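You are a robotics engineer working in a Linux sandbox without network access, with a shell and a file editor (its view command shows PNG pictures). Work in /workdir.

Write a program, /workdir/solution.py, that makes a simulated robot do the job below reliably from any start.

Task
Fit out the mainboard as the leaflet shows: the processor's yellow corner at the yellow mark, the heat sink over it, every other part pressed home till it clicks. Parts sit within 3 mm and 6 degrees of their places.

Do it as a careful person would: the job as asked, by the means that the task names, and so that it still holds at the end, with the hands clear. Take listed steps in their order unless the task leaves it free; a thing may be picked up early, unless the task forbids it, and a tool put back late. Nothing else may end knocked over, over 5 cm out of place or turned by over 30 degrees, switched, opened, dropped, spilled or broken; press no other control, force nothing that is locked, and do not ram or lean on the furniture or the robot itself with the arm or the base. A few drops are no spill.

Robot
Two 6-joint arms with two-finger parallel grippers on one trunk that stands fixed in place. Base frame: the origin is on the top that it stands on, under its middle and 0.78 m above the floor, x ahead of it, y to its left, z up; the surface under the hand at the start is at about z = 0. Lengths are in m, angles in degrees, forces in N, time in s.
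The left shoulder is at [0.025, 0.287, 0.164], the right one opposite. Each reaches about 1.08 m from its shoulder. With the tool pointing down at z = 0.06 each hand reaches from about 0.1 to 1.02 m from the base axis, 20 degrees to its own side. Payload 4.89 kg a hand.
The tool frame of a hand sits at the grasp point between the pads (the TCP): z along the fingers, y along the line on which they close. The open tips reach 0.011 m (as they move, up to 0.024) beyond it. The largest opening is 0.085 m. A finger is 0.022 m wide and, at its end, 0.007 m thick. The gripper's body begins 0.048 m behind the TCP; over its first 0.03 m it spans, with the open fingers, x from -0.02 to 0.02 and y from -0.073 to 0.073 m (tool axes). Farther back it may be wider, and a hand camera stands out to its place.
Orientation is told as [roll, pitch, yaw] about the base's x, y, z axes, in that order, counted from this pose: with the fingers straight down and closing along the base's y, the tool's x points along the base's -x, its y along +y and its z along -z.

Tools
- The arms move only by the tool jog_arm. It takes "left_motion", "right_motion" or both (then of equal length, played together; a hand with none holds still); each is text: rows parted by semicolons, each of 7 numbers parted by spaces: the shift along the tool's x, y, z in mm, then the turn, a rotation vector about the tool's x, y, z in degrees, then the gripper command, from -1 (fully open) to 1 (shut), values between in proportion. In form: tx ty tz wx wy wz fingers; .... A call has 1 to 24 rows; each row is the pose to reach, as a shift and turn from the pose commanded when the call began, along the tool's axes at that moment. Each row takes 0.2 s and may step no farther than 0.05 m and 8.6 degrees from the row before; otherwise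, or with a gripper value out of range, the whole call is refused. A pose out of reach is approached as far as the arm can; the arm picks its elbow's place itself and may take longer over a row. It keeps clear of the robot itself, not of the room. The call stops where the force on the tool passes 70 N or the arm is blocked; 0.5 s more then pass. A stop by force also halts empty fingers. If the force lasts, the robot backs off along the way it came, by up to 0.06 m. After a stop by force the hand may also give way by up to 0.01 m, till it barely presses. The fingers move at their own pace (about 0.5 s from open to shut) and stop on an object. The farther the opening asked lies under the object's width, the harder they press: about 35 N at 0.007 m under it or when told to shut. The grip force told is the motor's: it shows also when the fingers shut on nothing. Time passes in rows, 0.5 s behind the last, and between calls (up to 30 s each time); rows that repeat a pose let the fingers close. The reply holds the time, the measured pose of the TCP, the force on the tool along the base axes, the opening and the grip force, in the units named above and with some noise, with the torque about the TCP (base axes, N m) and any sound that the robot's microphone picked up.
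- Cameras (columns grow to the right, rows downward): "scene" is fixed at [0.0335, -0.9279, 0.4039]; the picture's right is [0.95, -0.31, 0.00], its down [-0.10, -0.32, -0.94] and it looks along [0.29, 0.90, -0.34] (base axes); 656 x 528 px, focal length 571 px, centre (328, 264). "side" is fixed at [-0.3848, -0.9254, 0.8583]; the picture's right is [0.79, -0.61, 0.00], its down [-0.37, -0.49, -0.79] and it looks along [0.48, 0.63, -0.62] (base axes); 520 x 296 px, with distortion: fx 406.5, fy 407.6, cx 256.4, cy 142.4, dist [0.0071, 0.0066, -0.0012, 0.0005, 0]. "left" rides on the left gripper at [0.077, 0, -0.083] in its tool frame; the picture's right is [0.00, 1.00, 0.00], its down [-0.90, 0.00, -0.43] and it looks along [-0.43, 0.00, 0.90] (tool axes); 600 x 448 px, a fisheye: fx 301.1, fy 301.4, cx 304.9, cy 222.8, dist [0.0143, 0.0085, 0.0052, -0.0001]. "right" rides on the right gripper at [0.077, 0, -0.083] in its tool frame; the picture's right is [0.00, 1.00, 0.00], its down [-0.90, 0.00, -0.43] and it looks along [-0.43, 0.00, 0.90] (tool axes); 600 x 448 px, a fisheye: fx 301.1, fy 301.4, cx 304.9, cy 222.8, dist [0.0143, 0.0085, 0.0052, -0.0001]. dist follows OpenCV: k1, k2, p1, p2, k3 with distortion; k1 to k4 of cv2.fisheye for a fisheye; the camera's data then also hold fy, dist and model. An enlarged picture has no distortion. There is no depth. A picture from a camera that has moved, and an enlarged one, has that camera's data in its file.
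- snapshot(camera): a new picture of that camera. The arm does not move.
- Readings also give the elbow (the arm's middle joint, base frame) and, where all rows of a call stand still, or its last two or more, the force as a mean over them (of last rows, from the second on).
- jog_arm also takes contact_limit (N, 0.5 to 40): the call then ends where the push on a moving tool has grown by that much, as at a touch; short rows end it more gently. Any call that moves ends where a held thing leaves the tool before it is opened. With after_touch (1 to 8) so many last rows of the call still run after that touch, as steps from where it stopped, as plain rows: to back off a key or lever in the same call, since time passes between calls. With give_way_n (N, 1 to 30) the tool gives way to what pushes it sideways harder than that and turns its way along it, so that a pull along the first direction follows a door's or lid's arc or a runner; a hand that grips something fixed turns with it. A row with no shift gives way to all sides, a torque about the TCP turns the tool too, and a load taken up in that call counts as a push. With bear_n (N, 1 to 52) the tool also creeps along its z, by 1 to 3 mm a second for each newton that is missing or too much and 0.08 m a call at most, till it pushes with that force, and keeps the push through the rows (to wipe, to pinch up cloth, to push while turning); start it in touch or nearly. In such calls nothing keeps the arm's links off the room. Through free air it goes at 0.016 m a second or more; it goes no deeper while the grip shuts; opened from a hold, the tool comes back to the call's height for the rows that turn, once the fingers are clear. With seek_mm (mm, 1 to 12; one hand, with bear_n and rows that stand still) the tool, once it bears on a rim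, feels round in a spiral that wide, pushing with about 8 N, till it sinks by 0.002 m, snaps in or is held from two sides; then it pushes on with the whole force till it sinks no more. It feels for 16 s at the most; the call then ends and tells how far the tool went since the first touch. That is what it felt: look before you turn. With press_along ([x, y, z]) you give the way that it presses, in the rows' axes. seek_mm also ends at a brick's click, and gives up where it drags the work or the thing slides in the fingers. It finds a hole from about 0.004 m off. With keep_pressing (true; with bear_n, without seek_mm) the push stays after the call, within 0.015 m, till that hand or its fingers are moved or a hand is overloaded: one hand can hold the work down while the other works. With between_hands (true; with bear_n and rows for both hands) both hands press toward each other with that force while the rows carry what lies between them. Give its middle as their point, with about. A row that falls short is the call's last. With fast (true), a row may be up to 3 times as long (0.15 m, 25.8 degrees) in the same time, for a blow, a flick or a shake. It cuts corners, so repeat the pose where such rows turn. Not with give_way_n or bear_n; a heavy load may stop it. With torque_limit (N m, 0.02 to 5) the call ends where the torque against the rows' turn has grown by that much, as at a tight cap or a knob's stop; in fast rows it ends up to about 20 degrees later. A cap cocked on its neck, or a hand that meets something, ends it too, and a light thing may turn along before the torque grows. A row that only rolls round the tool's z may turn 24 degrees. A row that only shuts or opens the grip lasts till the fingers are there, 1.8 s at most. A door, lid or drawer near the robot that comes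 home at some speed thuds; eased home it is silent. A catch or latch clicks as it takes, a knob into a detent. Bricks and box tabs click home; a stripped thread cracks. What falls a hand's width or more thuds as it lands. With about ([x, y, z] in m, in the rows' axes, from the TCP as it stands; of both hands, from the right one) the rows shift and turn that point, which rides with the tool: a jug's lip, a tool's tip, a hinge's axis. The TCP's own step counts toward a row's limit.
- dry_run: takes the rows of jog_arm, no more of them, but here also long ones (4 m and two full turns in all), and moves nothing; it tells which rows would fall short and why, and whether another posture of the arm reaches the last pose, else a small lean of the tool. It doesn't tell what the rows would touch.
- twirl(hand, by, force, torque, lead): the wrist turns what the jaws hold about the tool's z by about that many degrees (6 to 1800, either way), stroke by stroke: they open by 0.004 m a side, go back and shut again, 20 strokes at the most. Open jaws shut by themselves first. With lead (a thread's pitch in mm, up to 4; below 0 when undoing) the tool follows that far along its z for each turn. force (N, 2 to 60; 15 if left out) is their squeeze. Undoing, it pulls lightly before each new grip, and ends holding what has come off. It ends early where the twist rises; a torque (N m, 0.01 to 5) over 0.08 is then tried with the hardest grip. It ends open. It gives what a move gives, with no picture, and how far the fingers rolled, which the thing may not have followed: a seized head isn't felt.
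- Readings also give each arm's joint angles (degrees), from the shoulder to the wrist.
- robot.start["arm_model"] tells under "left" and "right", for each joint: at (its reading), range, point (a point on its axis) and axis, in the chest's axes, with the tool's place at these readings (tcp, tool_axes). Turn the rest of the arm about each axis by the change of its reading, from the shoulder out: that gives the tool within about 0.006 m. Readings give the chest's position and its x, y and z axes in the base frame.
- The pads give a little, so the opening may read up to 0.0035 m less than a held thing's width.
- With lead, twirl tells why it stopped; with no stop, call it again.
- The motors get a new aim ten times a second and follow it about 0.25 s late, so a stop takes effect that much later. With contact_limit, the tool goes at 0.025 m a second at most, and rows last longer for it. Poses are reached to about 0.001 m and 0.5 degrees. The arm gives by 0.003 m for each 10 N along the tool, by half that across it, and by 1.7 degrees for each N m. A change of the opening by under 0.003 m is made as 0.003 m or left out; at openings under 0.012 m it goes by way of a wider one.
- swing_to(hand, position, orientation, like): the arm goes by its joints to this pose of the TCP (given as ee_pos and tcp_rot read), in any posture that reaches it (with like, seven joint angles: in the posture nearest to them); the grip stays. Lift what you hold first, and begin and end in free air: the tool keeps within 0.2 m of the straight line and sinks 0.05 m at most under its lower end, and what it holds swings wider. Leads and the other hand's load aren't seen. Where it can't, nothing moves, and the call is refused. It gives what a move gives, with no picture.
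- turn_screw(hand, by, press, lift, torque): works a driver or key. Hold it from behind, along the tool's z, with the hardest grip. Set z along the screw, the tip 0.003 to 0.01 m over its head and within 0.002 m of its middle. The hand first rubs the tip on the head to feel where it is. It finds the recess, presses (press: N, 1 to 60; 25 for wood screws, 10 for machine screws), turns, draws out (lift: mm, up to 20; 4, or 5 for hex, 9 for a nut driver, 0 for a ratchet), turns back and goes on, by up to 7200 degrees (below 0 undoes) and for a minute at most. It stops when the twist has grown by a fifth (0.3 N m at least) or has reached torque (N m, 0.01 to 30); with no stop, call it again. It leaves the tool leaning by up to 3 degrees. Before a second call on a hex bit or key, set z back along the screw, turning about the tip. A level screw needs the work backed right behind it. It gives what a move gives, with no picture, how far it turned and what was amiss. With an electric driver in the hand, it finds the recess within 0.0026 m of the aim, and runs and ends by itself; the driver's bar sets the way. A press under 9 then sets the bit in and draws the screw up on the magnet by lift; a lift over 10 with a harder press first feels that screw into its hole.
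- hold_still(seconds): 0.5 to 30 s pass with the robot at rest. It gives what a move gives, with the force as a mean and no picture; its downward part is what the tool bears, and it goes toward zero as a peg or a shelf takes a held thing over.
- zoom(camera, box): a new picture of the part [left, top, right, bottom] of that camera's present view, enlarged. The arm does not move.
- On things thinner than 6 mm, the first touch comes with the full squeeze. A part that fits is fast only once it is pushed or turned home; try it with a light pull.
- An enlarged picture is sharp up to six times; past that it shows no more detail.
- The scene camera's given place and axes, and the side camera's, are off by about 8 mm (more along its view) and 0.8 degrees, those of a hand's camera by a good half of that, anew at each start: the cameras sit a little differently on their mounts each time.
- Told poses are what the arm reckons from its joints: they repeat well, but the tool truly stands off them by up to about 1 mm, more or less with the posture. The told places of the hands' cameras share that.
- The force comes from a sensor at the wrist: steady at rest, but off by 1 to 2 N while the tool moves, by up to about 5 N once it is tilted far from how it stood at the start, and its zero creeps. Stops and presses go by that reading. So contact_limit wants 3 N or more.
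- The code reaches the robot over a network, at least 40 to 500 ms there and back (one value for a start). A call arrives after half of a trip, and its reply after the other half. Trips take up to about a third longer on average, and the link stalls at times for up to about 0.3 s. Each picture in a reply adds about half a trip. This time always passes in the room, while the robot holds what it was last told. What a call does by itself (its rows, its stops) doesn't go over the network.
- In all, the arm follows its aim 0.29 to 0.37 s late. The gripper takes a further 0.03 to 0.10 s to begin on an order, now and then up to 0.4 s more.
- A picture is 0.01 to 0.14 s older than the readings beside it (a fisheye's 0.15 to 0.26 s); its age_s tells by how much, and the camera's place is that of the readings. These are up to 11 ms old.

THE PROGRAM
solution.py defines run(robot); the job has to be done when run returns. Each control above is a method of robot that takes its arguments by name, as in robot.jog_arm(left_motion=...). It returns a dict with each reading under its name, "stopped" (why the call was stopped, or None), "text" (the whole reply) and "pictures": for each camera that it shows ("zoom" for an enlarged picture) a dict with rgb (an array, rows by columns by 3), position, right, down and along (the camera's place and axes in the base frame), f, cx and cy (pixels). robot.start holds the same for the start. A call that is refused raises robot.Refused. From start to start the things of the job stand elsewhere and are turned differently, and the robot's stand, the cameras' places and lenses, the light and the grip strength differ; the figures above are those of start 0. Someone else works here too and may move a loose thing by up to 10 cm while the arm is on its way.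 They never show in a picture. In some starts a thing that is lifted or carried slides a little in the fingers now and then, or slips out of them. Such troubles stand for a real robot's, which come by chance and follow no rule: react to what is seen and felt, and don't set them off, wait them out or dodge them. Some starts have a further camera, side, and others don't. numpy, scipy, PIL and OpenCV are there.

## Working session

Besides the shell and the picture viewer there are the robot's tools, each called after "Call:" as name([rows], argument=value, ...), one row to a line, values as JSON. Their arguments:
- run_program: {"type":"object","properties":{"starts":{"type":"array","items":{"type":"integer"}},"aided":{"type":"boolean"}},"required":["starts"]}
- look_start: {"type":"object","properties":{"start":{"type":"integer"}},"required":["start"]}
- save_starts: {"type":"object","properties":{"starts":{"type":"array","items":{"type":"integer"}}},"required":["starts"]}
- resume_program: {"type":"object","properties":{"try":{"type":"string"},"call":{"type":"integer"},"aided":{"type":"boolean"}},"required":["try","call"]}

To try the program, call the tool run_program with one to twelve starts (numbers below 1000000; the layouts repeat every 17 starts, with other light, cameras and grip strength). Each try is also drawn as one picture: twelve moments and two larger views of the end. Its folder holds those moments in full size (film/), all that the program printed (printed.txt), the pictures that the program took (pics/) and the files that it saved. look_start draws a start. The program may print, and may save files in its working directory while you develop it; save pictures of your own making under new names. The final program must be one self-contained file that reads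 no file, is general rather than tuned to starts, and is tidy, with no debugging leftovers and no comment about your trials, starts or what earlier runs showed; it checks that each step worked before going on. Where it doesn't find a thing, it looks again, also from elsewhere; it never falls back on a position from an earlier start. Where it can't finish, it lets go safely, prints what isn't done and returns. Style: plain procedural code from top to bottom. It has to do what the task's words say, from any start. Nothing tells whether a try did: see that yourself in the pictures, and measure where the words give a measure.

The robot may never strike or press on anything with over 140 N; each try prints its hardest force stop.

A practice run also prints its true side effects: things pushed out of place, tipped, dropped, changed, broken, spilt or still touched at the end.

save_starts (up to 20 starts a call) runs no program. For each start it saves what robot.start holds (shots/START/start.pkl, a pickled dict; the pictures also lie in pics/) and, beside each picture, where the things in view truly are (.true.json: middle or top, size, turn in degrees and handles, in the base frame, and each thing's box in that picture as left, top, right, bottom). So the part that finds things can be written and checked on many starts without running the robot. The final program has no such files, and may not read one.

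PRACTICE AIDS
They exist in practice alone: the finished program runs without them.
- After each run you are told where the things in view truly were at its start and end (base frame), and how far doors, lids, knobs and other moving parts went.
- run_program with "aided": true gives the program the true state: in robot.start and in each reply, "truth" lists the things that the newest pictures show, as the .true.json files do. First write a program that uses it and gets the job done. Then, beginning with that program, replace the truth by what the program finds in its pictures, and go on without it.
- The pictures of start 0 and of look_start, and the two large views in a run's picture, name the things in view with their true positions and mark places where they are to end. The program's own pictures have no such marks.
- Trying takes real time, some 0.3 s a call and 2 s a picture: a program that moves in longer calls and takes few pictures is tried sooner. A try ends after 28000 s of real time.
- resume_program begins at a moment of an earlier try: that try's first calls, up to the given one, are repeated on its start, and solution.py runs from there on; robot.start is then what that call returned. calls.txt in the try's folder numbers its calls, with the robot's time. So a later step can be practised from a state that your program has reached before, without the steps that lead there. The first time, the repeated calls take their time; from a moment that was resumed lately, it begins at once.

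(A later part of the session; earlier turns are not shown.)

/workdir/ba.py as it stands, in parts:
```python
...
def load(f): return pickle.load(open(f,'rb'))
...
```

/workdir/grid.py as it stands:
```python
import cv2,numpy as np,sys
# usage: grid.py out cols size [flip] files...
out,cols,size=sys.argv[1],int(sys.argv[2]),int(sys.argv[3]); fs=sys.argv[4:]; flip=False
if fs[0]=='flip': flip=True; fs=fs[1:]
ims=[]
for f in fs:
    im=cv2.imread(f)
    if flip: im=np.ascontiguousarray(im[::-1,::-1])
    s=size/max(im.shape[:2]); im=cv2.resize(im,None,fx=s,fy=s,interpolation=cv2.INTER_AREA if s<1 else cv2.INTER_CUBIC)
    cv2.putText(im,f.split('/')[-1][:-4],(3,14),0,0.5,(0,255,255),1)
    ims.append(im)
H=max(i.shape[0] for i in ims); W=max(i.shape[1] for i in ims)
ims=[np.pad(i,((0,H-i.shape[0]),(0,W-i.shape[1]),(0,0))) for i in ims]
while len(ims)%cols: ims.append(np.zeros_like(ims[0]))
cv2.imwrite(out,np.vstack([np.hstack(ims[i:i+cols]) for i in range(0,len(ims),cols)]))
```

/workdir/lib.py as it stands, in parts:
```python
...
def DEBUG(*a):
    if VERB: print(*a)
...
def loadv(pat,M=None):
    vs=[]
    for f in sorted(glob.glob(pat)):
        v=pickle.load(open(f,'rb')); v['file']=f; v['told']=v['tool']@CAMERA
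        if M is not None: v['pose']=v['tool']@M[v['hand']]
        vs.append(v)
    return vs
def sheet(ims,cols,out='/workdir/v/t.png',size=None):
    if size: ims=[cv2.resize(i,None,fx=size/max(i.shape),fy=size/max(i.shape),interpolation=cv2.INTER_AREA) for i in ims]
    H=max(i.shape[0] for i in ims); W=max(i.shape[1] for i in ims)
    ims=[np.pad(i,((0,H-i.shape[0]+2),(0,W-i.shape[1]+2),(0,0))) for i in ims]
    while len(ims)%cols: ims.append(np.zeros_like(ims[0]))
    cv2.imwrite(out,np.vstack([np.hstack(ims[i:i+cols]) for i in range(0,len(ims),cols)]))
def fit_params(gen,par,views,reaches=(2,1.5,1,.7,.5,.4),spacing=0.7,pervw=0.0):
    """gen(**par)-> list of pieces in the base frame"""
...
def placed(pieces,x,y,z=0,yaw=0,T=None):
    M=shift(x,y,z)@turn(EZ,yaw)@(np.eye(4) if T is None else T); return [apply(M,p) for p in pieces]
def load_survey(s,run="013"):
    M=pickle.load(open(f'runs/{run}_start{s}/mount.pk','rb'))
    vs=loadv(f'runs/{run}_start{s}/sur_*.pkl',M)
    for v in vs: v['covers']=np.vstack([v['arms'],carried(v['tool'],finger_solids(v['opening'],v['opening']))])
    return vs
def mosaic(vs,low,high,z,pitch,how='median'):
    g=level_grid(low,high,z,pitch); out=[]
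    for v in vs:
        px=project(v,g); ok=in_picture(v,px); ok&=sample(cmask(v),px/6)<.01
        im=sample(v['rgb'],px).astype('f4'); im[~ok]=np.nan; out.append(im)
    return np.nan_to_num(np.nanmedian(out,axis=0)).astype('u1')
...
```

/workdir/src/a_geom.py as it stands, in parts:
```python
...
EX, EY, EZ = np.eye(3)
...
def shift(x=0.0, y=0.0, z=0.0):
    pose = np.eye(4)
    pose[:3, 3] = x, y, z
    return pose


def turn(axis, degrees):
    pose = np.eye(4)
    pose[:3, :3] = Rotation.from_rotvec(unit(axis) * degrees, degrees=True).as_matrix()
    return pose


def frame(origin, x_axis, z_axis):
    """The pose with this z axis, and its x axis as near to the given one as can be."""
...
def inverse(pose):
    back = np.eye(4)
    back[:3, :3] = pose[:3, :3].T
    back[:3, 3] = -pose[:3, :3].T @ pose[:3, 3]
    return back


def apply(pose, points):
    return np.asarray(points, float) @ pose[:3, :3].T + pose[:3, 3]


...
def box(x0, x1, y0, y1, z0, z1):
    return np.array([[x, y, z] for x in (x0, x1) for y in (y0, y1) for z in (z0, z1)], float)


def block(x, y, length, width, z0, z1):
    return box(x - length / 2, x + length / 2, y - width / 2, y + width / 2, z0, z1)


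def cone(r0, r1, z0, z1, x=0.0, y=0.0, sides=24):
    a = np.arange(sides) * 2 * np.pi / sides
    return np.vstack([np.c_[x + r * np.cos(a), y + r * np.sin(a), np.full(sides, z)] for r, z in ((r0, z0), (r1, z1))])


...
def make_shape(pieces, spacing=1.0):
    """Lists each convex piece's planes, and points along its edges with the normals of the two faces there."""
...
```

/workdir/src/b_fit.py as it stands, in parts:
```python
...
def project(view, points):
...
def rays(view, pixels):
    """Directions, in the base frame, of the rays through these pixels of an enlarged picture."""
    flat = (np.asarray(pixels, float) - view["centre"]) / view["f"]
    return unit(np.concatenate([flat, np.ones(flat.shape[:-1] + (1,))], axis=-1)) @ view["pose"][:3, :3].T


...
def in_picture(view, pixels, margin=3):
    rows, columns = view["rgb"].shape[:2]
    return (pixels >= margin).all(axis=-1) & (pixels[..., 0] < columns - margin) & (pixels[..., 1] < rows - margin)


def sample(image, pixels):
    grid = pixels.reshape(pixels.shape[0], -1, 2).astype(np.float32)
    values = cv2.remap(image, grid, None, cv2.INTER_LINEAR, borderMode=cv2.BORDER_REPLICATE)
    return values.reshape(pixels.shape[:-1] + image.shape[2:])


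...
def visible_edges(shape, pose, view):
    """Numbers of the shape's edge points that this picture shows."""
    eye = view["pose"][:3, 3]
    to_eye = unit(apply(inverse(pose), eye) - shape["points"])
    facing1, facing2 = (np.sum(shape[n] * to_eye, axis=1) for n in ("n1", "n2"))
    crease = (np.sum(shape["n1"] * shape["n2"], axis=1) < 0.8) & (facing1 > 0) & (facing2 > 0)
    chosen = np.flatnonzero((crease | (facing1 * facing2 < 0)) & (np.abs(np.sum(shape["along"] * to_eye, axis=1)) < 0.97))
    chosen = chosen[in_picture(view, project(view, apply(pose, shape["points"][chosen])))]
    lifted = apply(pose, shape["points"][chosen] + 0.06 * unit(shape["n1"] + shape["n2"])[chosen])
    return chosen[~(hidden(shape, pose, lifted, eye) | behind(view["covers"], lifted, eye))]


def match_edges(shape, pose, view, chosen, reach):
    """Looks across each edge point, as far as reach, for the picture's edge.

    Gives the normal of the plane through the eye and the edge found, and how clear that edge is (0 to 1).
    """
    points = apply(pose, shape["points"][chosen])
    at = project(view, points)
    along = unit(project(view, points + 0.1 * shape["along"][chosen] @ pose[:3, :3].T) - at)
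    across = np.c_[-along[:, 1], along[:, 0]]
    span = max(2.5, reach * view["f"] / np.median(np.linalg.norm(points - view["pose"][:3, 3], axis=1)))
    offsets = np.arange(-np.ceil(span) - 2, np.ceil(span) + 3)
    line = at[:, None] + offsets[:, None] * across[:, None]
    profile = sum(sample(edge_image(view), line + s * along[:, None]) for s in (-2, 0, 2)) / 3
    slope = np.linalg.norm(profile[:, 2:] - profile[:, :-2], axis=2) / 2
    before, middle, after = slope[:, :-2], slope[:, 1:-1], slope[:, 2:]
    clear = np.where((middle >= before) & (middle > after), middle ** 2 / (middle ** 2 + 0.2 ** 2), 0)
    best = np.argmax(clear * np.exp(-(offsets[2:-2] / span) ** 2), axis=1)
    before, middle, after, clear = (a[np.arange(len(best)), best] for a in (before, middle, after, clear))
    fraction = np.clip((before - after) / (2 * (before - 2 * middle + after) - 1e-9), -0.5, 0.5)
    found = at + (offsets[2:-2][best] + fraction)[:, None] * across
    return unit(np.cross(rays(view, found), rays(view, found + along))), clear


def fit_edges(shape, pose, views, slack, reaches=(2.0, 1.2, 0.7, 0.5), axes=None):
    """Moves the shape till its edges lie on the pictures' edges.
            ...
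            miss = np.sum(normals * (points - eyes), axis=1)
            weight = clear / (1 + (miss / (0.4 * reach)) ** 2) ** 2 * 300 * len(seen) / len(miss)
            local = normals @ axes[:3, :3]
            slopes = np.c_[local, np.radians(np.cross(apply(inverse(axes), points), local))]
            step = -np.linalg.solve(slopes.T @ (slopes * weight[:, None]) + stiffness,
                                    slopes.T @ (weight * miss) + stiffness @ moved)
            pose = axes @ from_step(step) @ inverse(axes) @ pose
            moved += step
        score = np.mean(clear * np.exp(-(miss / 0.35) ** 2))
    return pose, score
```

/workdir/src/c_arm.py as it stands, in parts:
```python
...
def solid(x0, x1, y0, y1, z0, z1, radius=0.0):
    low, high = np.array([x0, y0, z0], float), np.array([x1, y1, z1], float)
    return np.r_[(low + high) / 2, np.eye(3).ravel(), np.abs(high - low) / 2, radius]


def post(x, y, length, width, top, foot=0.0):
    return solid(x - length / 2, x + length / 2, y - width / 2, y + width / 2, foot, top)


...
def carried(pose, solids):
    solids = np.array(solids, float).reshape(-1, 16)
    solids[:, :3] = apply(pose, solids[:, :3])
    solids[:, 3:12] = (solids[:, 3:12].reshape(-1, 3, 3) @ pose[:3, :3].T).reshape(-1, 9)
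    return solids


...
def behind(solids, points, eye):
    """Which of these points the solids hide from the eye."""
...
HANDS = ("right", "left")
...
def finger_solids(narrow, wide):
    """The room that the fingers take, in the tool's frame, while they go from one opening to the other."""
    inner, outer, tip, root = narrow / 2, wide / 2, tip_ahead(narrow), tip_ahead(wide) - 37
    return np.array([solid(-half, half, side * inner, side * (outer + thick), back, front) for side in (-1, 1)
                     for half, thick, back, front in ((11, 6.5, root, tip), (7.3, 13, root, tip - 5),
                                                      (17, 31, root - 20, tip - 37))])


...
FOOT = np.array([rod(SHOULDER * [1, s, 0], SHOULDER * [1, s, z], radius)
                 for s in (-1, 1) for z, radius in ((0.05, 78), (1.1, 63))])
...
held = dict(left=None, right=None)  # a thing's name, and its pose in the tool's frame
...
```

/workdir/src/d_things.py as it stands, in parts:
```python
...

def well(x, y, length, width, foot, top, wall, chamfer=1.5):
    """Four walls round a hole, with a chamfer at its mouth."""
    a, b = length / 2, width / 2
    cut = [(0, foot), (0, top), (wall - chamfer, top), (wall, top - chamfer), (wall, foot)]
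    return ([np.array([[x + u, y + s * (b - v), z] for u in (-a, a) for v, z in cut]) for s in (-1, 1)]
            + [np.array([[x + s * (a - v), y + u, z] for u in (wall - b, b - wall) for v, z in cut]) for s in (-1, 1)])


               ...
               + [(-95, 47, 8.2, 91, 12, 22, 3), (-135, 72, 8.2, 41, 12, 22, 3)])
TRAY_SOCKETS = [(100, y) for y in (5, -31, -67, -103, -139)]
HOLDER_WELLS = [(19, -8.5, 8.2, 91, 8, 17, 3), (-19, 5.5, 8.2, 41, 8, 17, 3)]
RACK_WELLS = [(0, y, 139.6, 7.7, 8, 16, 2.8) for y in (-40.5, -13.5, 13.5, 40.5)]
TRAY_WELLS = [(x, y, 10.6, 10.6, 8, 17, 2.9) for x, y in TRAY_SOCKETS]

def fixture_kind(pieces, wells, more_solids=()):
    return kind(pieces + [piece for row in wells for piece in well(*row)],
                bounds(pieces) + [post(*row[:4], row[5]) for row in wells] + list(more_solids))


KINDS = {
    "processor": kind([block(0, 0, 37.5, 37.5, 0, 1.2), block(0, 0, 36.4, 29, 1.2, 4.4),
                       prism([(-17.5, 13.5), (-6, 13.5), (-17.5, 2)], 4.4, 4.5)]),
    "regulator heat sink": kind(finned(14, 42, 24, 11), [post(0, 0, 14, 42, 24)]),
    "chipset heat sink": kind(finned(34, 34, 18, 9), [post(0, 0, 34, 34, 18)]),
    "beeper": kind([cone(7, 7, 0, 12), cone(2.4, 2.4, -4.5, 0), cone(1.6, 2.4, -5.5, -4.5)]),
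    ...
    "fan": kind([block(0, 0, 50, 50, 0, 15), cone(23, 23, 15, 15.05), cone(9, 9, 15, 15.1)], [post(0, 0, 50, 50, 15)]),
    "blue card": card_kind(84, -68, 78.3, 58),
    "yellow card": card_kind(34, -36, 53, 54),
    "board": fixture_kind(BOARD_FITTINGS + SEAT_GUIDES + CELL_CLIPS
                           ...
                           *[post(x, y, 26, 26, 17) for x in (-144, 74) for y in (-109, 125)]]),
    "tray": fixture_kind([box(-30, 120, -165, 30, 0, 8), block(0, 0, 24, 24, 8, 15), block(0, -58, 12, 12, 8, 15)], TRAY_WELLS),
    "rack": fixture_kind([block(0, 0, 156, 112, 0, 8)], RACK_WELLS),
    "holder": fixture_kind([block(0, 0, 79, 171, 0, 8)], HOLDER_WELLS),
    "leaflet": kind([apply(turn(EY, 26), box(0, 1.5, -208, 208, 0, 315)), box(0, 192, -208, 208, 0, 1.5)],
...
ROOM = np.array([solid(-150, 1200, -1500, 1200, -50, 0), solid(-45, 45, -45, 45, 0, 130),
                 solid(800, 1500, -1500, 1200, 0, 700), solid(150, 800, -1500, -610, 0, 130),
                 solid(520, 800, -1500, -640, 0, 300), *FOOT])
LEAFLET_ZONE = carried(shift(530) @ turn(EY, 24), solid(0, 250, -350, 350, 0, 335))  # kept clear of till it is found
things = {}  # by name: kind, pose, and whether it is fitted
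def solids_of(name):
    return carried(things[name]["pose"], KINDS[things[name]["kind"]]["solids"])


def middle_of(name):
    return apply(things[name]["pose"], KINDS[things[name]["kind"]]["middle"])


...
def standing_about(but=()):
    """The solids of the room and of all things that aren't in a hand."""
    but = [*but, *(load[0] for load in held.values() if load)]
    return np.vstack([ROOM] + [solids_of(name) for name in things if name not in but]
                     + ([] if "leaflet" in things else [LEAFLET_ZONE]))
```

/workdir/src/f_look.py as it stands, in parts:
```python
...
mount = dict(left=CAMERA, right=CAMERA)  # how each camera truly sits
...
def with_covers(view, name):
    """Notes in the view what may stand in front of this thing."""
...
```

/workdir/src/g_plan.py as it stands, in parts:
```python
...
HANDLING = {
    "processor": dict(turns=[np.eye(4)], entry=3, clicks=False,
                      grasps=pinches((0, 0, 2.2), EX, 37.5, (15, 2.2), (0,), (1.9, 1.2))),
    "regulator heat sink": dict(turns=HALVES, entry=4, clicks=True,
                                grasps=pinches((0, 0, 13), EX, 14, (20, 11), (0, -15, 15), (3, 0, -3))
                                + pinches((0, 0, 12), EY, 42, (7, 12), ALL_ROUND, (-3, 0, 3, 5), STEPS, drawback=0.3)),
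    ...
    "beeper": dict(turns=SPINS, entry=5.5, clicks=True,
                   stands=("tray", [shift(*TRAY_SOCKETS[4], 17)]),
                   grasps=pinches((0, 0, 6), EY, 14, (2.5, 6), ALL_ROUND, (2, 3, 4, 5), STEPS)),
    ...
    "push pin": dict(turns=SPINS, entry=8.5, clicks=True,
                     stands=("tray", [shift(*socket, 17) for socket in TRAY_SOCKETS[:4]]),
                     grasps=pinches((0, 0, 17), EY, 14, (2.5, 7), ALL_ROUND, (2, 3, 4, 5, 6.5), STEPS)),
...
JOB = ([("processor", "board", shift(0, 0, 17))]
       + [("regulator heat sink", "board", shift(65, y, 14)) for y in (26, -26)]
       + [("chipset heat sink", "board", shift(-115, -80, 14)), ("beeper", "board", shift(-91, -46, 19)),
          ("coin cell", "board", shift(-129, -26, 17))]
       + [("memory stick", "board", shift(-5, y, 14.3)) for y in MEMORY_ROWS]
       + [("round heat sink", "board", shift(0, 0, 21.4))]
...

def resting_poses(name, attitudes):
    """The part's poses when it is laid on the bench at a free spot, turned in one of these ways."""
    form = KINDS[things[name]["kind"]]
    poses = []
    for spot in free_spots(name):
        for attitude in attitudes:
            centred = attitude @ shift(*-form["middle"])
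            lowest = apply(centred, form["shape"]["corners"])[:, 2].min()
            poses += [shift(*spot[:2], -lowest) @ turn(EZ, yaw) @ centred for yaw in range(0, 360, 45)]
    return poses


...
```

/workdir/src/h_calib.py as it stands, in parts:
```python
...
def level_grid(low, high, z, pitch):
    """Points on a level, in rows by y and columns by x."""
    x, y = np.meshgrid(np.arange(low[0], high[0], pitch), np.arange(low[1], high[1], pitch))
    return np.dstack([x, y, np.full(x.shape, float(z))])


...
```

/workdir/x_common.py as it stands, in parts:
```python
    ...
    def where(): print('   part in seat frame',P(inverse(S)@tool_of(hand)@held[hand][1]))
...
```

View /workdir/v/s.png

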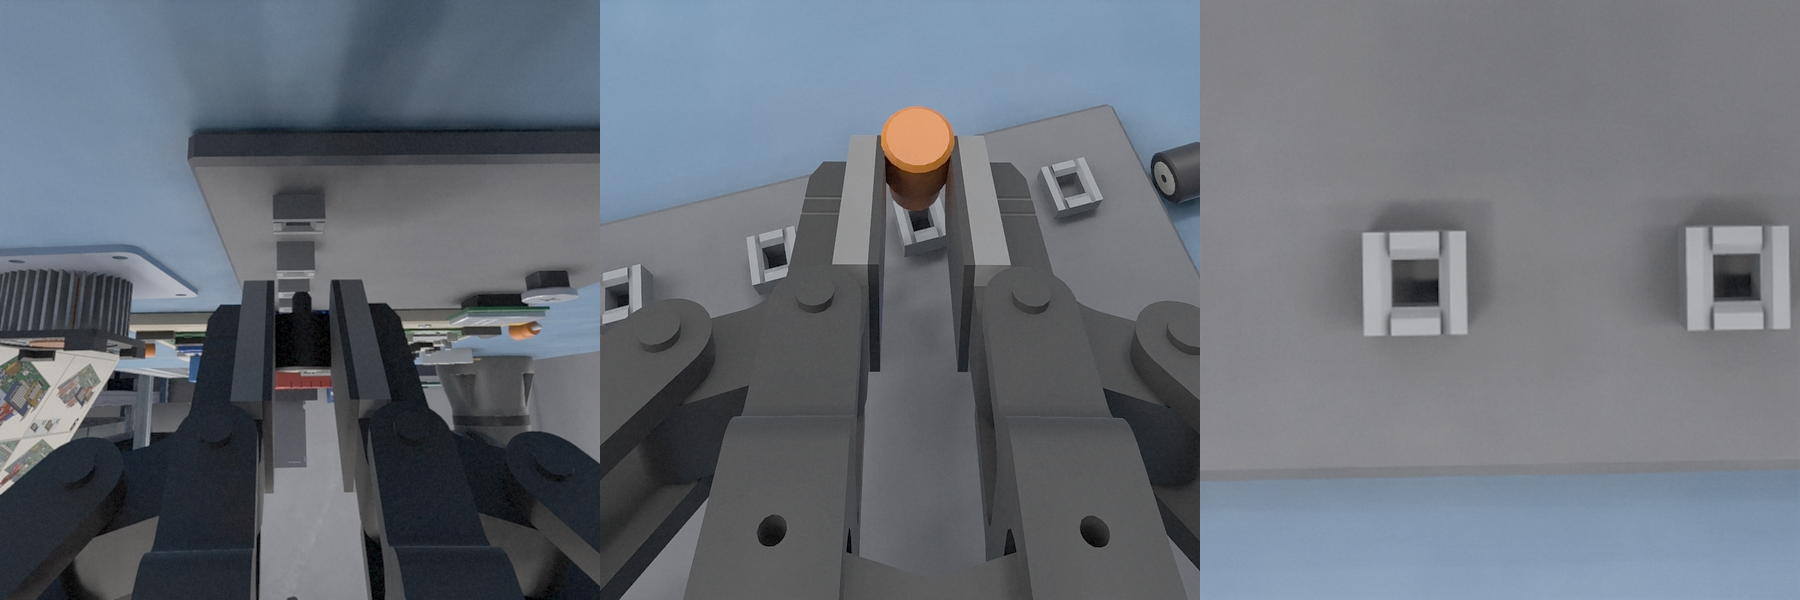

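```bash
cd /workdir; cat > t6.py <<'EOF'
exec(open('lib.py').read())
for s in(1,2,4,3):
    x,y,yaw=280,-222-50*(s==3),0
    vs=loadv(f'runs/013_start{s}/tray?.pkl',pickle.load(open(f'runs/013_start{s}/mount.pk','rb')))
    for v in vs: v['covers']=carried(v['tool'],finger_solids(85,85))
    def g2(yaw,x0,x1,y0,y1,sx,sy,p,z,top,w,wall,bx,by,bw,btop,bwall): return placed([box(x0,x1,y0,y1,0,z)]+[q for k in range(4) for q in well(sx,sy-p*k,w,w,z,top,wall)]+well(bx,by,bw,bw,z,btop,bwall),x,y,0,yaw)
    sh=fit_params(g2,dict(yaw=yaw,x0=-30,x1=123,y0=-168,y1=32,sx=100,sy=4,p=36,z=8,top=17,w=11,wall=3,bx=100,by=-144,bw=12,btop=17,bwall=3),vs,(1.5,1.2,.7,.5),.8)
EOF
(ulimit -v 3000000; python3 -u t6.py 2>&1 | tail -18)
```

```text
{'yaw': -0.06, 'x0': -31.39, 'x1': 122.98, 'y0': -167.77, 'y1': 31.67, 'sx': 100.04, 'sy': 3.77, 'p': 35.9, 'z': 7.12, 'top': 17.47, 'w': 11.57, 'wall': 3.42, 'bx': 100.01, 'by': -143.99, 'bw': 12.09, 'btop': 14.57, 'bwall': 3.27} score 0.51
{'yaw': 0.03, 'x0': -31.81, 'x1': 122.74, 'y0': -167.96, 'y1': 31.6, 'sx': 99.83, 'sy': 3.79, 'p': 35.91, 'z': 6.82, 'top': 17.16, 'w': 11.48, 'wall': 3.33, 'bx': 100.14, 'by': -144.59, 'bw': 11.23, 'btop': 14.66, 'bwall': 2.17} score 0.54
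{'yaw': -0.16, 'x0': -31.92, 'x1': 122.82, 'y0': -168.04, 'y1': 31.64, 'sx': 100.1, 'sy': 3.45, 'p': 35.91, 'z': 6.58, 'top': 16.99, 'w': 11.39, 'wall': 3.42, 'bx': 99.98, 'by': -143.55, 'bw': 10.38, 'btop': 15.59, 'bwall': 1.58} score 0.44
{'yaw': 0.18, 'x0': -31.79, 'x1': 122.73, 'y0': -168.72, 'y1': 31.64, 'sx': 99.88, 'sy': 3.56, 'p': 35.95, 'z': 6.11, 'top': 16.83, 'w': 11.57, 'wall': 3.57, 'bx': 99.09, 'by': -144.19, 'bw': 11.93, 'btop': 17.08, 'bwall': 3.34} score 0.44
```

```bash
cd /workdir; cat >> lib.py <<'EOF'
def truth(s):
    out=[]
    for f in glob.glob(f'/workdir/shots/{s%17}/pics/*.true.json'):
        for t in json.load(open(f))['things']:
            if not any(t['name']==u['name'] and np.linalg.norm(np.subtract(t['centre'],u['centre']))<.004 for u in out): out.append(t)
    return out
EOF
cat > t6.py <<'EOF'
exec(open('lib.py').read())
from collections import defaultdict
S=defaultdict(list)
for s in range(12):
    vs=load_survey(s); T=truth(s)
    for h in HANDS:
        a=np.vstack([v['rgb'][::8,::8].reshape(-1,3) for v in vs if v['hand']==h]).astype(float); m=(a[:,2]>1.4*a[:,0])&(a[:,1]>1.2*a[:,0])&(a[:,1]>60)
        g=np.array([92,130,166])/np.median(a[m],axis=0); S['gain'].append(g[None]*100)
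        for v in vs:
            if v['hand']!=h: continue
            pts=[(t['name'],np.array(t['centre'])*1000,5) for t in T]
            if s in(1,2,4): pts+=[('tray',np.array([310,-375.,8]),4),('bench',np.array([560,-560.,0]),20),('pcb',np.array([290,-10.,12]),8)]
            if s==1: pts+=[('jig',np.array([360,-126.,10]),3),('holder',np.array([455,340.,8]),6),('rack',np.array([255,230.,8]),2),('sinkplate',np.array([520,-230.,3]),3),('cradle',np.array([503,-225.,30]),1),('fanframe',np.array([572,-390.,15]),1.5),('leaf',np.array([600,150.,60]),20)]
            for n,c,r in pts:
                p=c+np.random.uniform(-r,r,(30,3))*[1,1,0]; px=project(v,p)
                if in_picture(v,px).all() and not behind(v['covers'],p,v['pose'][:3,3]).any(): S[n].append(sample(v['rgb'],px)*g)
for n,a in S.items():
    a=np.vstack(a); o=a[np.argsort(a.sum(1))]; k=len(o); print(n,k,*[np.median(o[int(k*q):int(k*(q+.15))+1],axis=0).astype(int) for q in(.02,.2,.42,.65,.83)])
EOF
(ulimit -v 3000000; python3 -u t6.py 2>&1 | tail -28)
```

```text
gain 24 [104 105 103] [112 116 112] [119 122 120] [122 132 129] [135 141 140]
beeper 1470 [24 28 33] [37 39 44] [48 50 52] [57 59 61] [66 68 70]
processor fan 1350 [ 61 109 208] [ 64 115 215] [ 67 119 221] [ 76 125 227] [ 85 135 237]
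round heat sink 1500 [179 113  69] [194 123  76] [216 139  86] [273 203 133] [315 260 186]
regulator heat sink 2940 [ 0 14 50] [ 3 24 63] [18 45 93] [ 49  87 149] [ 74 120 190]
push pin 5370 [171  89  29] [207 106  35] [227 118  42] [242 128  50] [260 140  59]
processor 1470 [148 165 178] [168 184 198] [187 204 218] [212 229 244] [270 289 298]
chipset heat sink 1200 [38 24  0] [55 39  2] [84 65 20] [144 123  63] [182 160  92]
coin cell 1350 [ 99 111 120] [146 162 176] [170 188 202] [202 220 234] [258 275 290]
red memory stick 5850 [60 31 31] [69 50 51] [86 64 65] [149  63  59] [188  76  70]
bench 180 [129 137 141] [131 140 143] [139 148 151] [150 159 163] [161 170 175]
fanframe 120 [67 69 70] [88 90 93] [114 117 118] [130 134 133] [131 135 134]
sinkplate 150 [118 130 140] [189 213 236] [212 241 265] [217 245 272] [258 291 314]
cradle 150 [ 8  8 12] [24 25 26] [31 33 33] [40 43 42] [48 50 49]
pcb 450 [40 94 64] [ 63 110  84] [ 88 123  99] [100 139 114] [124 157 133]
jig 120 [163 159 137] [166 162 139] [168 166 143] [173 170 147] [185 181 156]
tray 270 [87 93 98] [ 94  98 104] [ 96 101 107] [100 105 111] [102 109 114]
holder 150 [180 188 190] [184 192 194] [199 208 210] [201 210 212] [223 234 235]
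leaf 30 [102  96  88] [117 132 116] [207 212 203] [210 214 205] [212 215 206]
rack 120 [121 127 131] [131 137 140] [138 144 147] [146 153 156] [155 163 167]
```

```bash
cd /workdir; python3 - <<'EOF'
s=open('src/d_things.py').read()
s=s.replace('''TRAY_SOCKETS = [(100, y) for y in (5, -31, -67, -103, -139)]
''','')
s=s.replace('''TRAY_WELLS = [(x, y, 10.6, 10.6, 8, 17, 2.9) for x, y in TRAY_SOCKETS]''','''TRAY_WELLS = [(100, y, 11.4, 11.4, 8, 17.2, 3.35) for y in (4, -32, -68, -104)] + [(100, -143.8, 12.1, 12.1, 8, 14.6, 3.27)]''')
s=s.replace('''fixture_kind([box(-30, 120, -165, 30, 0, 8), block(0, 0, 24, 24, 8, 15), block(0, -58, 12, 12, 8, 15)], TRAY_WELLS)''',
 '''fixture_kind([plate(45.5, -68, 155, 200)], TRAY_WELLS, [post(0, 0, 28, 28, 14.8), post(0, -58, 14, 14, 14.8)])''')
s=s.replace('[block(0, 0, 156, 112, 0, 8)]','[plate(0, 0, 156, 112)]').replace('[block(0, 0, 79, 171, 0, 8)]','[plate(0, 0, 79, 171)]')
s=s.replace('''def well(''','''def plate(x, y, length, width):
    return np.vstack([block(x, y, length, width, 0, 7), block(x, y, length - 2, width - 2, 7, 8)])


def well(''')
s=s.replace('''solid(800, 1500, -1500, 1200, 0, 700), solid(150, 800, -1500, -610, 0, 130),
                 solid(520, 800, -1500, -640, 0, 300), *FOOT])''','''solid(800, 1500, -1500, 1200, 0, 700), *FOOT])
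NEXT_STATION = np.array([solid(150, 800, -1500, -585, 0, 130), solid(520, 800, -1500, -640, 0, 300)])  # y from the board''')
s=s.replace('''    return np.vstack([ROOM] + [solids_of(name) for name in things if name not in but]
                     + ([] if "leaflet" in things else [LEAFLET_ZONE]))''','''    next_station = carried(shift(y=things["board"]["pose"][1, 3] if "board" in things else 0), NEXT_STATION)
    return np.vstack([ROOM, next_station] + [solids_of(name) for name in things if name not in but]
                     + ([] if "leaflet" in things else [LEAFLET_ZONE]))''')
open('src/d_things.py','w').write(s)
s=open('src/g_plan.py').read()
s=s.replace('[shift(*TRAY_SOCKETS[4], 17)]','[shift(*TRAY_WELLS[4][:2], 14.6)]').replace('[shift(*socket, 17) for socket in TRAY_SOCKETS[:4]]','[shift(*row[:2], 17.2) for row in TRAY_WELLS[:4]]')
open('src/g_plan.py','w').write(s)
s=open('src/b_fit.py').read()
s=s.replace('''    crease = (np.sum(shape["n1"] * shape["n2"], axis=1) < 0.8) & (facing1 > 0) & (facing2 > 0)
''','''    crease = (np.sum(shape["n1"] * shape["n2"], axis=1) < 0.8) & (facing1 > 0) & (facing2 > 0) & ("outline" not in view)
''')
s=s.replace('''    fraction = np.clip((before - after) / (2 * (before - 2 * middle + after) - 1e-9), -0.5, 0.5)''','''    fraction = np.clip(np.nan_to_num((before - after) / (2 * (before - 2 * middle + after) - 1e-9)), -0.5, 0.5)''')
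s=s.replace("np.exp(-(miss / 0.35) ** 2)","np.exp(-(miss / (0.7 * reach)) ** 2)")
open('src/b_fit.py','w').write(s)
EOF
git init -q . 2>/dev/null; printf 'runs\nshots\nv\npics\nstart0\n__pycache__\n' > .gitignore; git add -A >/dev/null 2>&1; git -c user.name=a -c user.email=a@b commit -qm wip; 
cat > src/h_find.py <<'EOF'


# ---------------------------------------------------------------- finding things

MAT = np.array([92.0, 130, 166])
PALETTE = [("mat", MAT), ("mat", (45, 68, 92)), ("black", (35, 37, 41)), ("black", (55, 57, 60)), ("grey", (96, 101, 107)),
           ("pale", (145, 152, 156)), ("pale", (195, 212, 226)), ("cream", (180, 178, 158)), ("orange", (225, 118, 42)),
           ("orange", (130, 65, 22)), ("yellow", (200, 165, 60)), ("yellow", (70, 54, 16)), ("blue", (18, 42, 90)),
           ("blue", (55, 95, 165)), ("blue", (65, 82, 165)), ("red", (150, 62, 58)), ("red", (66, 40, 42)),
           ("green", (40, 94, 64)), ("green", (88, 123, 99))]
TINTS = ["unseen", *dict(PALETTE)]
UPRIGHT, ON_SIDE, ON_END, UPSIDE_DOWN = np.eye(4), turn(EY, 90), turn(EX, 90), turn(EY, 180)


def look(tints, body, attitudes=(UPRIGHT,), more="", least=0.3):
    """How a thing stands out: the tints and the shape of its outline, how it may lie, and its other tints."""
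    shape = make_shape(body, max(1.2, np.ptp(np.vstack(body), axis=0).max() / 30))
    return dict(tints=[TINTS.index(tint) for tint in tints.split()], shape=shape, attitudes=attitudes, least=least,
                all_tints=[TINTS.index(tint) for tint in (tints + " " + more).split()])


def pieces_of(kind_name, count):
    return KINDS[kind_name]["shape"]["pieces"][:count]


# In the order in which they are looked for: what has been found no longer misleads the search for the rest.
LOOKS = {
    "board": look("cream green blue black pale grey", [box(-161, 91, -146, 141, 0, 10)]),
    "leaflet": look("cream pale grey green", pieces_of("leaflet", 2), more="black blue red orange yellow"),
    "round heat sink": look("pale black orange grey", [block(0, 0, 96, 96, 0, 3), block(0, 0, 56, 56, 27, 32)], more="yellow blue"),
    "blue card": look("blue", pieces_of("blue card", 2)[1:], (ON_SIDE, inverse(ON_SIDE)), "yellow cream black pale grey"),
    "yellow card": look("yellow", pieces_of("yellow card", 2), (ON_SIDE, inverse(ON_SIDE)), "black pale grey orange cream"),
    "tray": look("grey", pieces_of("tray", 1)),
    "rack": look("pale grey red", pieces_of("rack", 1)),
    "holder": look("pale grey", pieces_of("holder", 1)),
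    "memory stick": look("red pale", [block(0, 0, 133, 5.2, 9, 35.6)], (ON_END, inverse(ON_END)), "black green"),
    "fan": look("black grey blue", pieces_of("fan", 1), (UPRIGHT, UPSIDE_DOWN), "pale"),
    "processor": look("pale green yellow", pieces_of("processor", 2), more="black"),
    "chipset heat sink": look("yellow", [block(0, 0, 34, 34, 0, 18)], (UPRIGHT, ON_SIDE, ON_END, UPSIDE_DOWN), "black"),
    "regulator heat sink": look("blue", [block(0, 0, 14, 42, 0, 24)], (UPRIGHT, ON_SIDE, ON_END, UPSIDE_DOWN), "black"),
    "push pin": look("orange", [cone(7, 7, 10, 24, sides=12), cone(5.5, 5.5, 0, 10, sides=12)], (ON_SIDE, UPSIDE_DOWN), "pale"),
    "coin cell": look("pale", [cone(10, 10, 0, 3.2, sides=12)], more="black"),
    "beeper": look("black", [cone(7, 7, 0, 12, sides=12), cone(2.4, 2.4, -5.5, 0, sides=8)], (ON_SIDE, UPSIDE_DOWN)),
}
FIXTURES = ("board", "tray", "rack", "holder")
gains = dict(left=np.ones(3), right=np.ones(3))  # by hand: what brings the mat to its usual colour
PITCH = 2.0


def set_gains(hand, views):
    colours = np.vstack([view["rgb"][::8, ::8].reshape(-1, 3) for view in views]).astype(float)
    red, green, blue = colours.T
    gains[hand] = MAT / np.median(colours[(blue > 1.4 * red) & (green > 1.2 * red) & (green > 50)], axis=0)


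def hue_space(rgb):
    red, green, blue = np.moveaxis(np.log(np.asarray(rgb, np.float32) + 15), -1, 0)
    return np.stack([red - green, blue - green, 0.33 * green], axis=-1)


def tints_of(view):
    """The tint of each pixel; none where the robot hides the bench."""
    if "tints" not in view:
        hues = hue_space(cv2.GaussianBlur(view["rgb"], (0, 0), 0.8) * gains[view["hand"]])
        nearest = cKDTree(hue_space([rgb for _, rgb in PALETTE])).query(hues)[1]
        view["tints"] = np.array([TINTS.index(tint) for tint, _ in PALETTE], np.uint8)[nearest]
        size, eye = view["tints"].shape[::-1], view["pose"][:3, 3]
        ways = rays(view, level_grid((4, 4), size, 0, 8)[..., :2])
        own = np.vstack([view["arms"], FOOT, carried(view["tool"], finger_solids(view["opening"], view["opening"]))])
        blocked = behind(own, eye + ways.reshape(-1, 3) * eye[2] / np.maximum(-ways.reshape(-1, 3)[:, 2:], 0.2), eye)
        view["tints"][cv2.resize(blocked.reshape(ways.shape[:2]).astype(np.float32), size) > 0.1] = 0
    return view["tints"]


def unexplained(view, name):
    """The view's tints without those of the other things that are known."""
    tints = tints_of(view).copy()
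    for other, thing in things.items():
        if other != name and not any(load and load[0] == other for load in held.values()):
            area = np.zeros(tints.shape, np.uint8)
            for piece in LOOKS[thing["kind"]]["shape"]["pieces"] + KINDS[thing["kind"]]["shape"]["pieces"][:3]:
                corners = apply(thing["pose"], piece)
                corners = corners[apply(inverse(view["pose"]), corners)[:, 2] > 20]
                if len(corners) > 2:
                    cv2.fillConvexPoly(area, cv2.convexHull(project(view, corners).astype(np.int32)), 1)
            if area.any():
                own = (cv2.dilate(area, np.ones((5, 5))) > 0) & np.isin(tints, LOOKS[thing["kind"]]["all_tints"])
                tints[own] = TINTS.index("mat") if thing["kind"] in FIXTURES else 0
    return tints


def outline_view(view, name):
    """The view with only the outline of what has this thing's tints."""
    tints = unexplained(view, name)
    marked = np.where(tints == 0, np.nan, np.isin(tints, LOOKS[things[name]["kind"]]["tints"])).astype(np.float32)
    return dict(view, outline=marked, edges=4 * cv2.GaussianBlur(marked, (7, 7), 1.5)[..., None])


def resting(form, attitude):
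    """The pose in which a shape lies on the bench in this attitude, with its middle over the origin."""
    corners = apply(attitude, form["corners"])
    low, high = corners.min(axis=0), corners.max(axis=0)
    return shift(*-(low + high)[:2] / 2, -low[2]) @ attitude


def likely_poses(kind_name, outlines, low, high):
    """The poses in which the thing's outline best covers its tints, as seen from above."""
    grid = level_grid(low, high, 10, PITCH)
    seen = []
    for view in outlines:
        pixels = project(view, grid)
        seen.append(np.where(in_picture(view, pixels), sample(view["outline"], pixels), np.nan))
    plan = (np.nansum(2 * np.array(seen) - 1, axis=0) / (np.isfinite(seen).sum(axis=0) + 0.3)).astype(np.float32)
    form, radius = LOOKS[kind_name]["shape"], KINDS[kind_name]["radius"]
    half, rim = int(radius / PITCH) + 8, 2 * int(np.clip(radius / 10, 2, 6)) + 1
    found = []
    for attitude in LOOKS[kind_name]["attitudes"]:
        for yaw in np.arange(0, 360, 30 if radius < 28 else 15 if radius < 60 else 7.5):
            pose = turn(EZ, yaw) @ resting(form, attitude)
            inside = np.zeros((2 * half + 1, 2 * half + 1), np.float32)
            corners = (apply(pose, form["corners"])[:, :2] / PITCH + half) * 16
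            cv2.fillConvexPoly(inside, cv2.convexHull(corners.astype(np.int32)), 1, shift=4)
            around = cv2.dilate(inside, np.ones((rim, rim))) - inside
            response = cv2.filter2D(plan, -1, inside / inside.sum() - around / around.sum(), borderType=cv2.BORDER_CONSTANT)
            best = np.unravel_index(np.argmax(response), response.shape)
            found.append((response[best], shift(*grid[best][:2], 4 * (kind_name not in FIXTURES)) @ pose))
    found.sort(key=lambda entry: -entry[0])
    return [pose for value, pose in found[:16] if value > max(0.25, 0.8 * found[0][0])]


def best_views(views, centre, count=5):
    """The views that show this point from nearest by."""
    views = [view for view in views if in_picture(view, project(view, centre), 15)]
    return sorted(views, key=lambda view: np.linalg.norm(view["pose"][:3, 3] - centre))[:count]


def try_pose(name, pose, views, outlines):
    """Fits the thing from this pose on, first by its outline, then by all its edges. Gives a score and the pose."""
    kind_name = things[name]["kind"]
    size = max(1.0, KINDS[kind_name]["radius"] / 45)
    centre = apply(pose, KINDS[kind_name]["middle"])
    count = 5 if size < 2 else 10
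    views, outlines = best_views(views, centre, count), best_views(outlines, centre, count)
    if not views:
        return 0.0, pose
    free = np.array([1, 1, 0, 0, 0, 1] if kind_name in (*FIXTURES, "leaflet") else [1, 1, 1, 1, 1, 1])
    pose, covered = fit_edges(LOOKS[kind_name]["shape"], pose, outlines, free * [4, 4, 2, 5, 5, 10],
                              (6 * size, 4 * size, 3 * size, 2 * size, 2), shift(*centre))
    grain = max(0.5, 1.2 * np.linalg.norm(views[-1]["pose"][:3, 3] - centre) / views[-1]["f"])
    pose, score = fit_edges(KINDS[kind_name]["shape"], pose, views, free * [1, 1, 1, 2, 2, 2], (1.5 * size, 1.2, grain), shift(*centre))
    return score + 0.5 * covered, pose


def find(name, kind_name, views, low, high):
    """Looks for a thing in this part of the bench, and notes where it is. Gives how well it was seen."""
    before = things.get(name)
    things[name] = dict(kind=kind_name, pose=shift(z=-1000))
    views = [with_covers(view, name) for view in views]
    outlines = [outline_view(view, name) for view in views]
    poses = likely_poses(kind_name, outlines, low, high)
    fixture, places = HANDLING.get(kind_name, {}).get("stands", (None, []))
    if fixture in things:
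        taken = [middle_of(other) for other in things if things[other]["kind"] == kind_name]
        poses += [pose for pose in things[fixture]["pose"] @ np.array(places)
                  if np.linalg.norm(apply(pose, KINDS[kind_name]["middle"]) - taken, axis=1).min() > 8]
    tried = [try_pose(name, pose, views, outlines) for pose in poses]
    score, things[name]["pose"] = max(tried + [(0.0, np.eye(4))], key=lambda entry: entry[0])
    DEBUG("find", name, tried)
    if score < LOOKS[kind_name]["least"]:
        del things[name]
        things.update({name: before} if before else {})
    return score
EOF
cat > t8.py <<'EOF'
exec(open('lib.py').read())
COL=dict(unseen=(255,0,255),mat=(166,130,92),black=(0,0,0),grey=(100,100,100),pale=(230,230,230),cream=(140,200,200),orange=(0,120,255),yellow=(0,220,255),blue=(255,0,0),red=(0,0,200),green=(0,160,0))
ims=[]
for s,ks in((2,(3,6,14)),(5,(3,6,14)),(9,(3,6,17)),(10,(2,6,17))):
    vs=load_survey(s)
    for h in HANDS: set_gains(h,[v for v in vs if v['hand']==h])
    t=time.time()
    for k in ks: ims.append(np.array([COL[t] for t in TINTS],'u1')[tints_of(vs[k])])
print(time.time()-t); sheet(ims,4,'v/s.png',450)
EOF
python3 t8.py
```

```text
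0.22587895393371582bash: git: command not found
```

View /workdir/v/s.png

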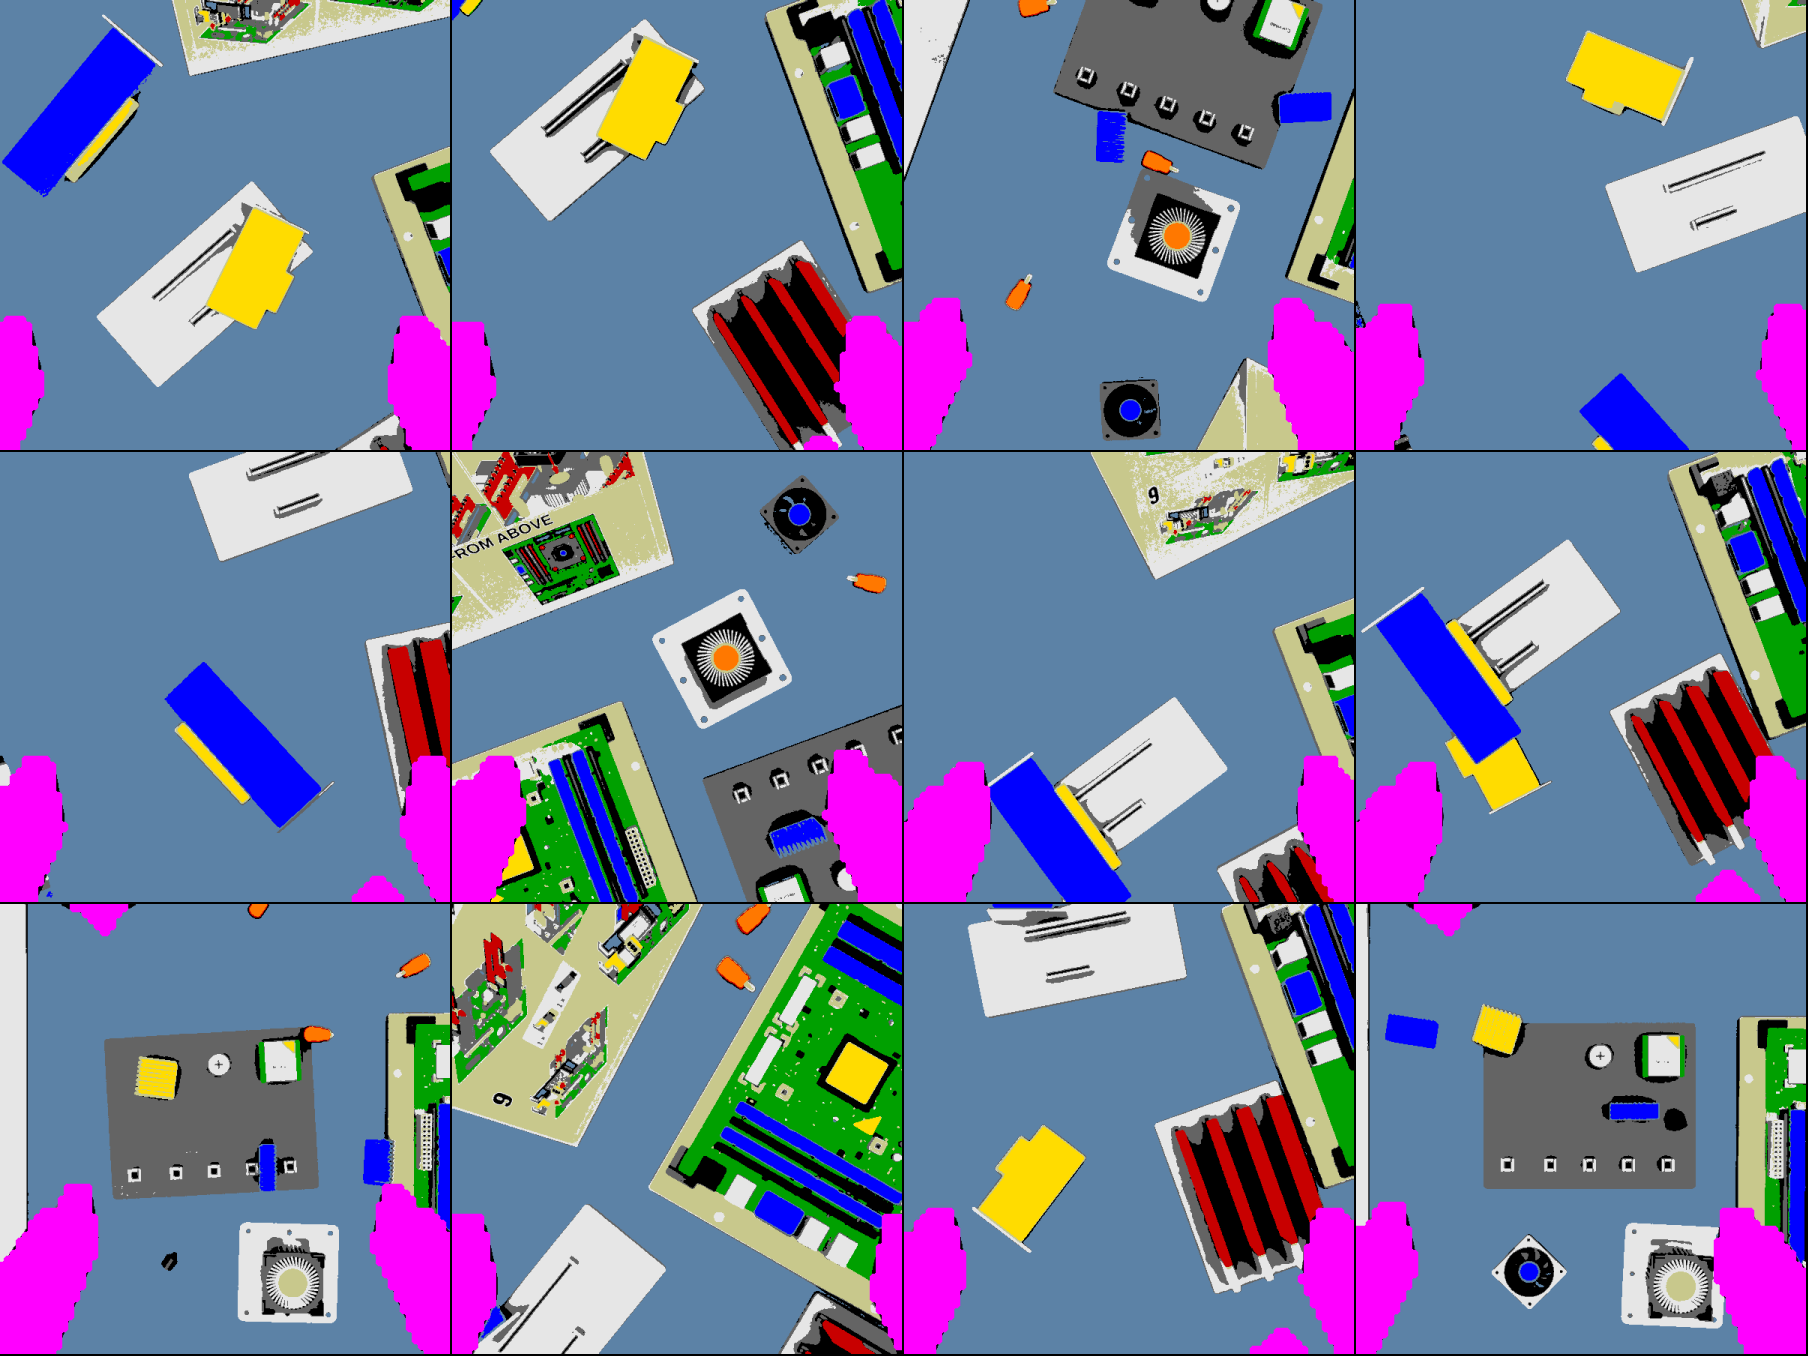

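```bash
cd /workdir; mkdir -p bak; cp -r src bak/src_$(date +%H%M); python3 - <<'EOF'
s=open('src/h_find.py').read()
s=s.replace('"rack": look("pale grey red"','"rack": look("pale grey red black"').replace('look("black grey blue", pieces_of("fan", 1), (UPRIGHT, UPSIDE_DOWN), "pale")','look("black grey blue pale", pieces_of("fan", 1))').replace('more="yellow blue")','more="yellow blue")').replace('"pale black orange grey"','"pale black orange grey cream"')
s+='''

def bench_area():
    """The corners of the part of the bench that belongs to this job."""
    y = things["board"]["pose"][1, 3] if "board" in things else 0
    return np.array([-20, y - 560]), np.array([790, y + 590])


COUNTS = {kind_name: max(1, [step[0] for step in JOB].count(kind_name)) for kind_name in LOOKS}
NAMES = {kind_name + f" {n + 1}" * (count > 1): kind_name for kind_name, count in COUNTS.items() for n in range(count)}
'''
open('src/h_find.py','w').write(s)
EOF
cat > t8.py <<'EOF'
exec(open('lib.py').read())
import warnings; warnings.simplefilter('ignore')
def DEBUG(tag,*a):
    if tag=='find': LAST[:]=sorted([round(t[0],2) for t in a[1]],reverse=True)
LAST=[]
TN={'red memory stick':'memory stick','processor fan':'fan','video adapter':'blue card','network adapter':'yellow card'}
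def draw(vs,s):
    m=mosaic(vs,(0,-620),(780,600),8,1.0); m=np.ascontiguousarray(m[:,:,::-1])
    top=dict(pose=frame([390,-10,1e5],EX,-EZ),f=1e5,centre=np.array([400,400.]),rgb=np.zeros((800,800,3)),covers=[])
    for n,t in things.items():
        sh=KINDS[t['kind']]['shape']; p=apply(t['pose'],sh['points'])
        if t['kind']=='leaflet': p=p[p[:,2]<5]
        for q in p[::2]: cv2.circle(m,(int(q[0]*16),int((q[1]+620)*16)),6,(255,0,255),-1,cv2.LINE_AA,4)
    cv2.imwrite(f'v/find{s}.png',m[::-1])
for s in map(int,sys.argv[1:]):
    vs=load_survey(s); things.clear(); t0=time.time(); T=truth(s); out=[]
    for h in HANDS: set_gains(h,[v for v in vs if v['hand']==h])
    for name,k in NAMES.items():
        t=time.time(); sc=find(name,k,vs,*bench_area()); e=''
        if name in things:
            c=middle_of(name); d=[np.linalg.norm(np.array(u['centre'])*1000-c) for u in T if TN.get(u['name'],u['name'])==k]
            e='/%.0f'%min(d) if d else ''
            if d and min(d)>3: e+='!!'
        else: e='/NONE!!'
        out.append(f"{name.replace('heat sink','').replace('memory ','').replace('push ','')[:7]} {sc:.2f}{e}")
    print(s,'%.0fs'%(time.time()-t0),'; '.join(out)); pickle.dump(things,open(f'runs/013_start{s}/things.pk','wb')); draw(vs,s)
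EOF
OMP_NUM_THREADS=1 python3 t8.py 1 & OMP_NUM_THREADS=1 python3 t8.py 9; wait
```

```text
9 38s board 0.48; leaflet 0.00/NONE!!; round  0.78/2; blue ca 1.04; yellow  0.99; tray 0.85; rack 0.64; holder 0.71; stick 1 0.79/2; stick 2 0.70/1; stick 3 0.68/1; stick 4 0.67/1; fan 0.00/NONE!!; process 0.00/NONE!!; chipset 1.10/372!!; regulat 0.90/4!!; regulat 0.83/2; pin 1 0.93/3!!; pin 2 0.85/1; pin 3 0.83/1; pin 4 0.79/2; coin ce 0.00/NONE!!; beeper 0.88/2
1 39s board 0.47; leaflet 0.23/NONE!!; round  0.96/1; blue ca 0.87; yellow  1.07; tray 0.84; rack 0.77; holder 0.70; stick 1 0.77/1; stick 2 0.68/1; stick 3 0.64/1; stick 4 0.62/1; fan 1.06/1; process 0.60/136!!; chipset 1.20/342!!; regulat 1.08/1; regulat 1.08/1; pin 1 0.72/2; pin 2 0.64/1; pin 3 0.88/1; pin 4 0.89/1; coin ce 0.00/NONE!!; beeper 0.94/0
```

```bash
cd /workdir; python3 grid.py v/s.png 2 1220 v/find1.png v/find9.png
```

```text
(no output)
```

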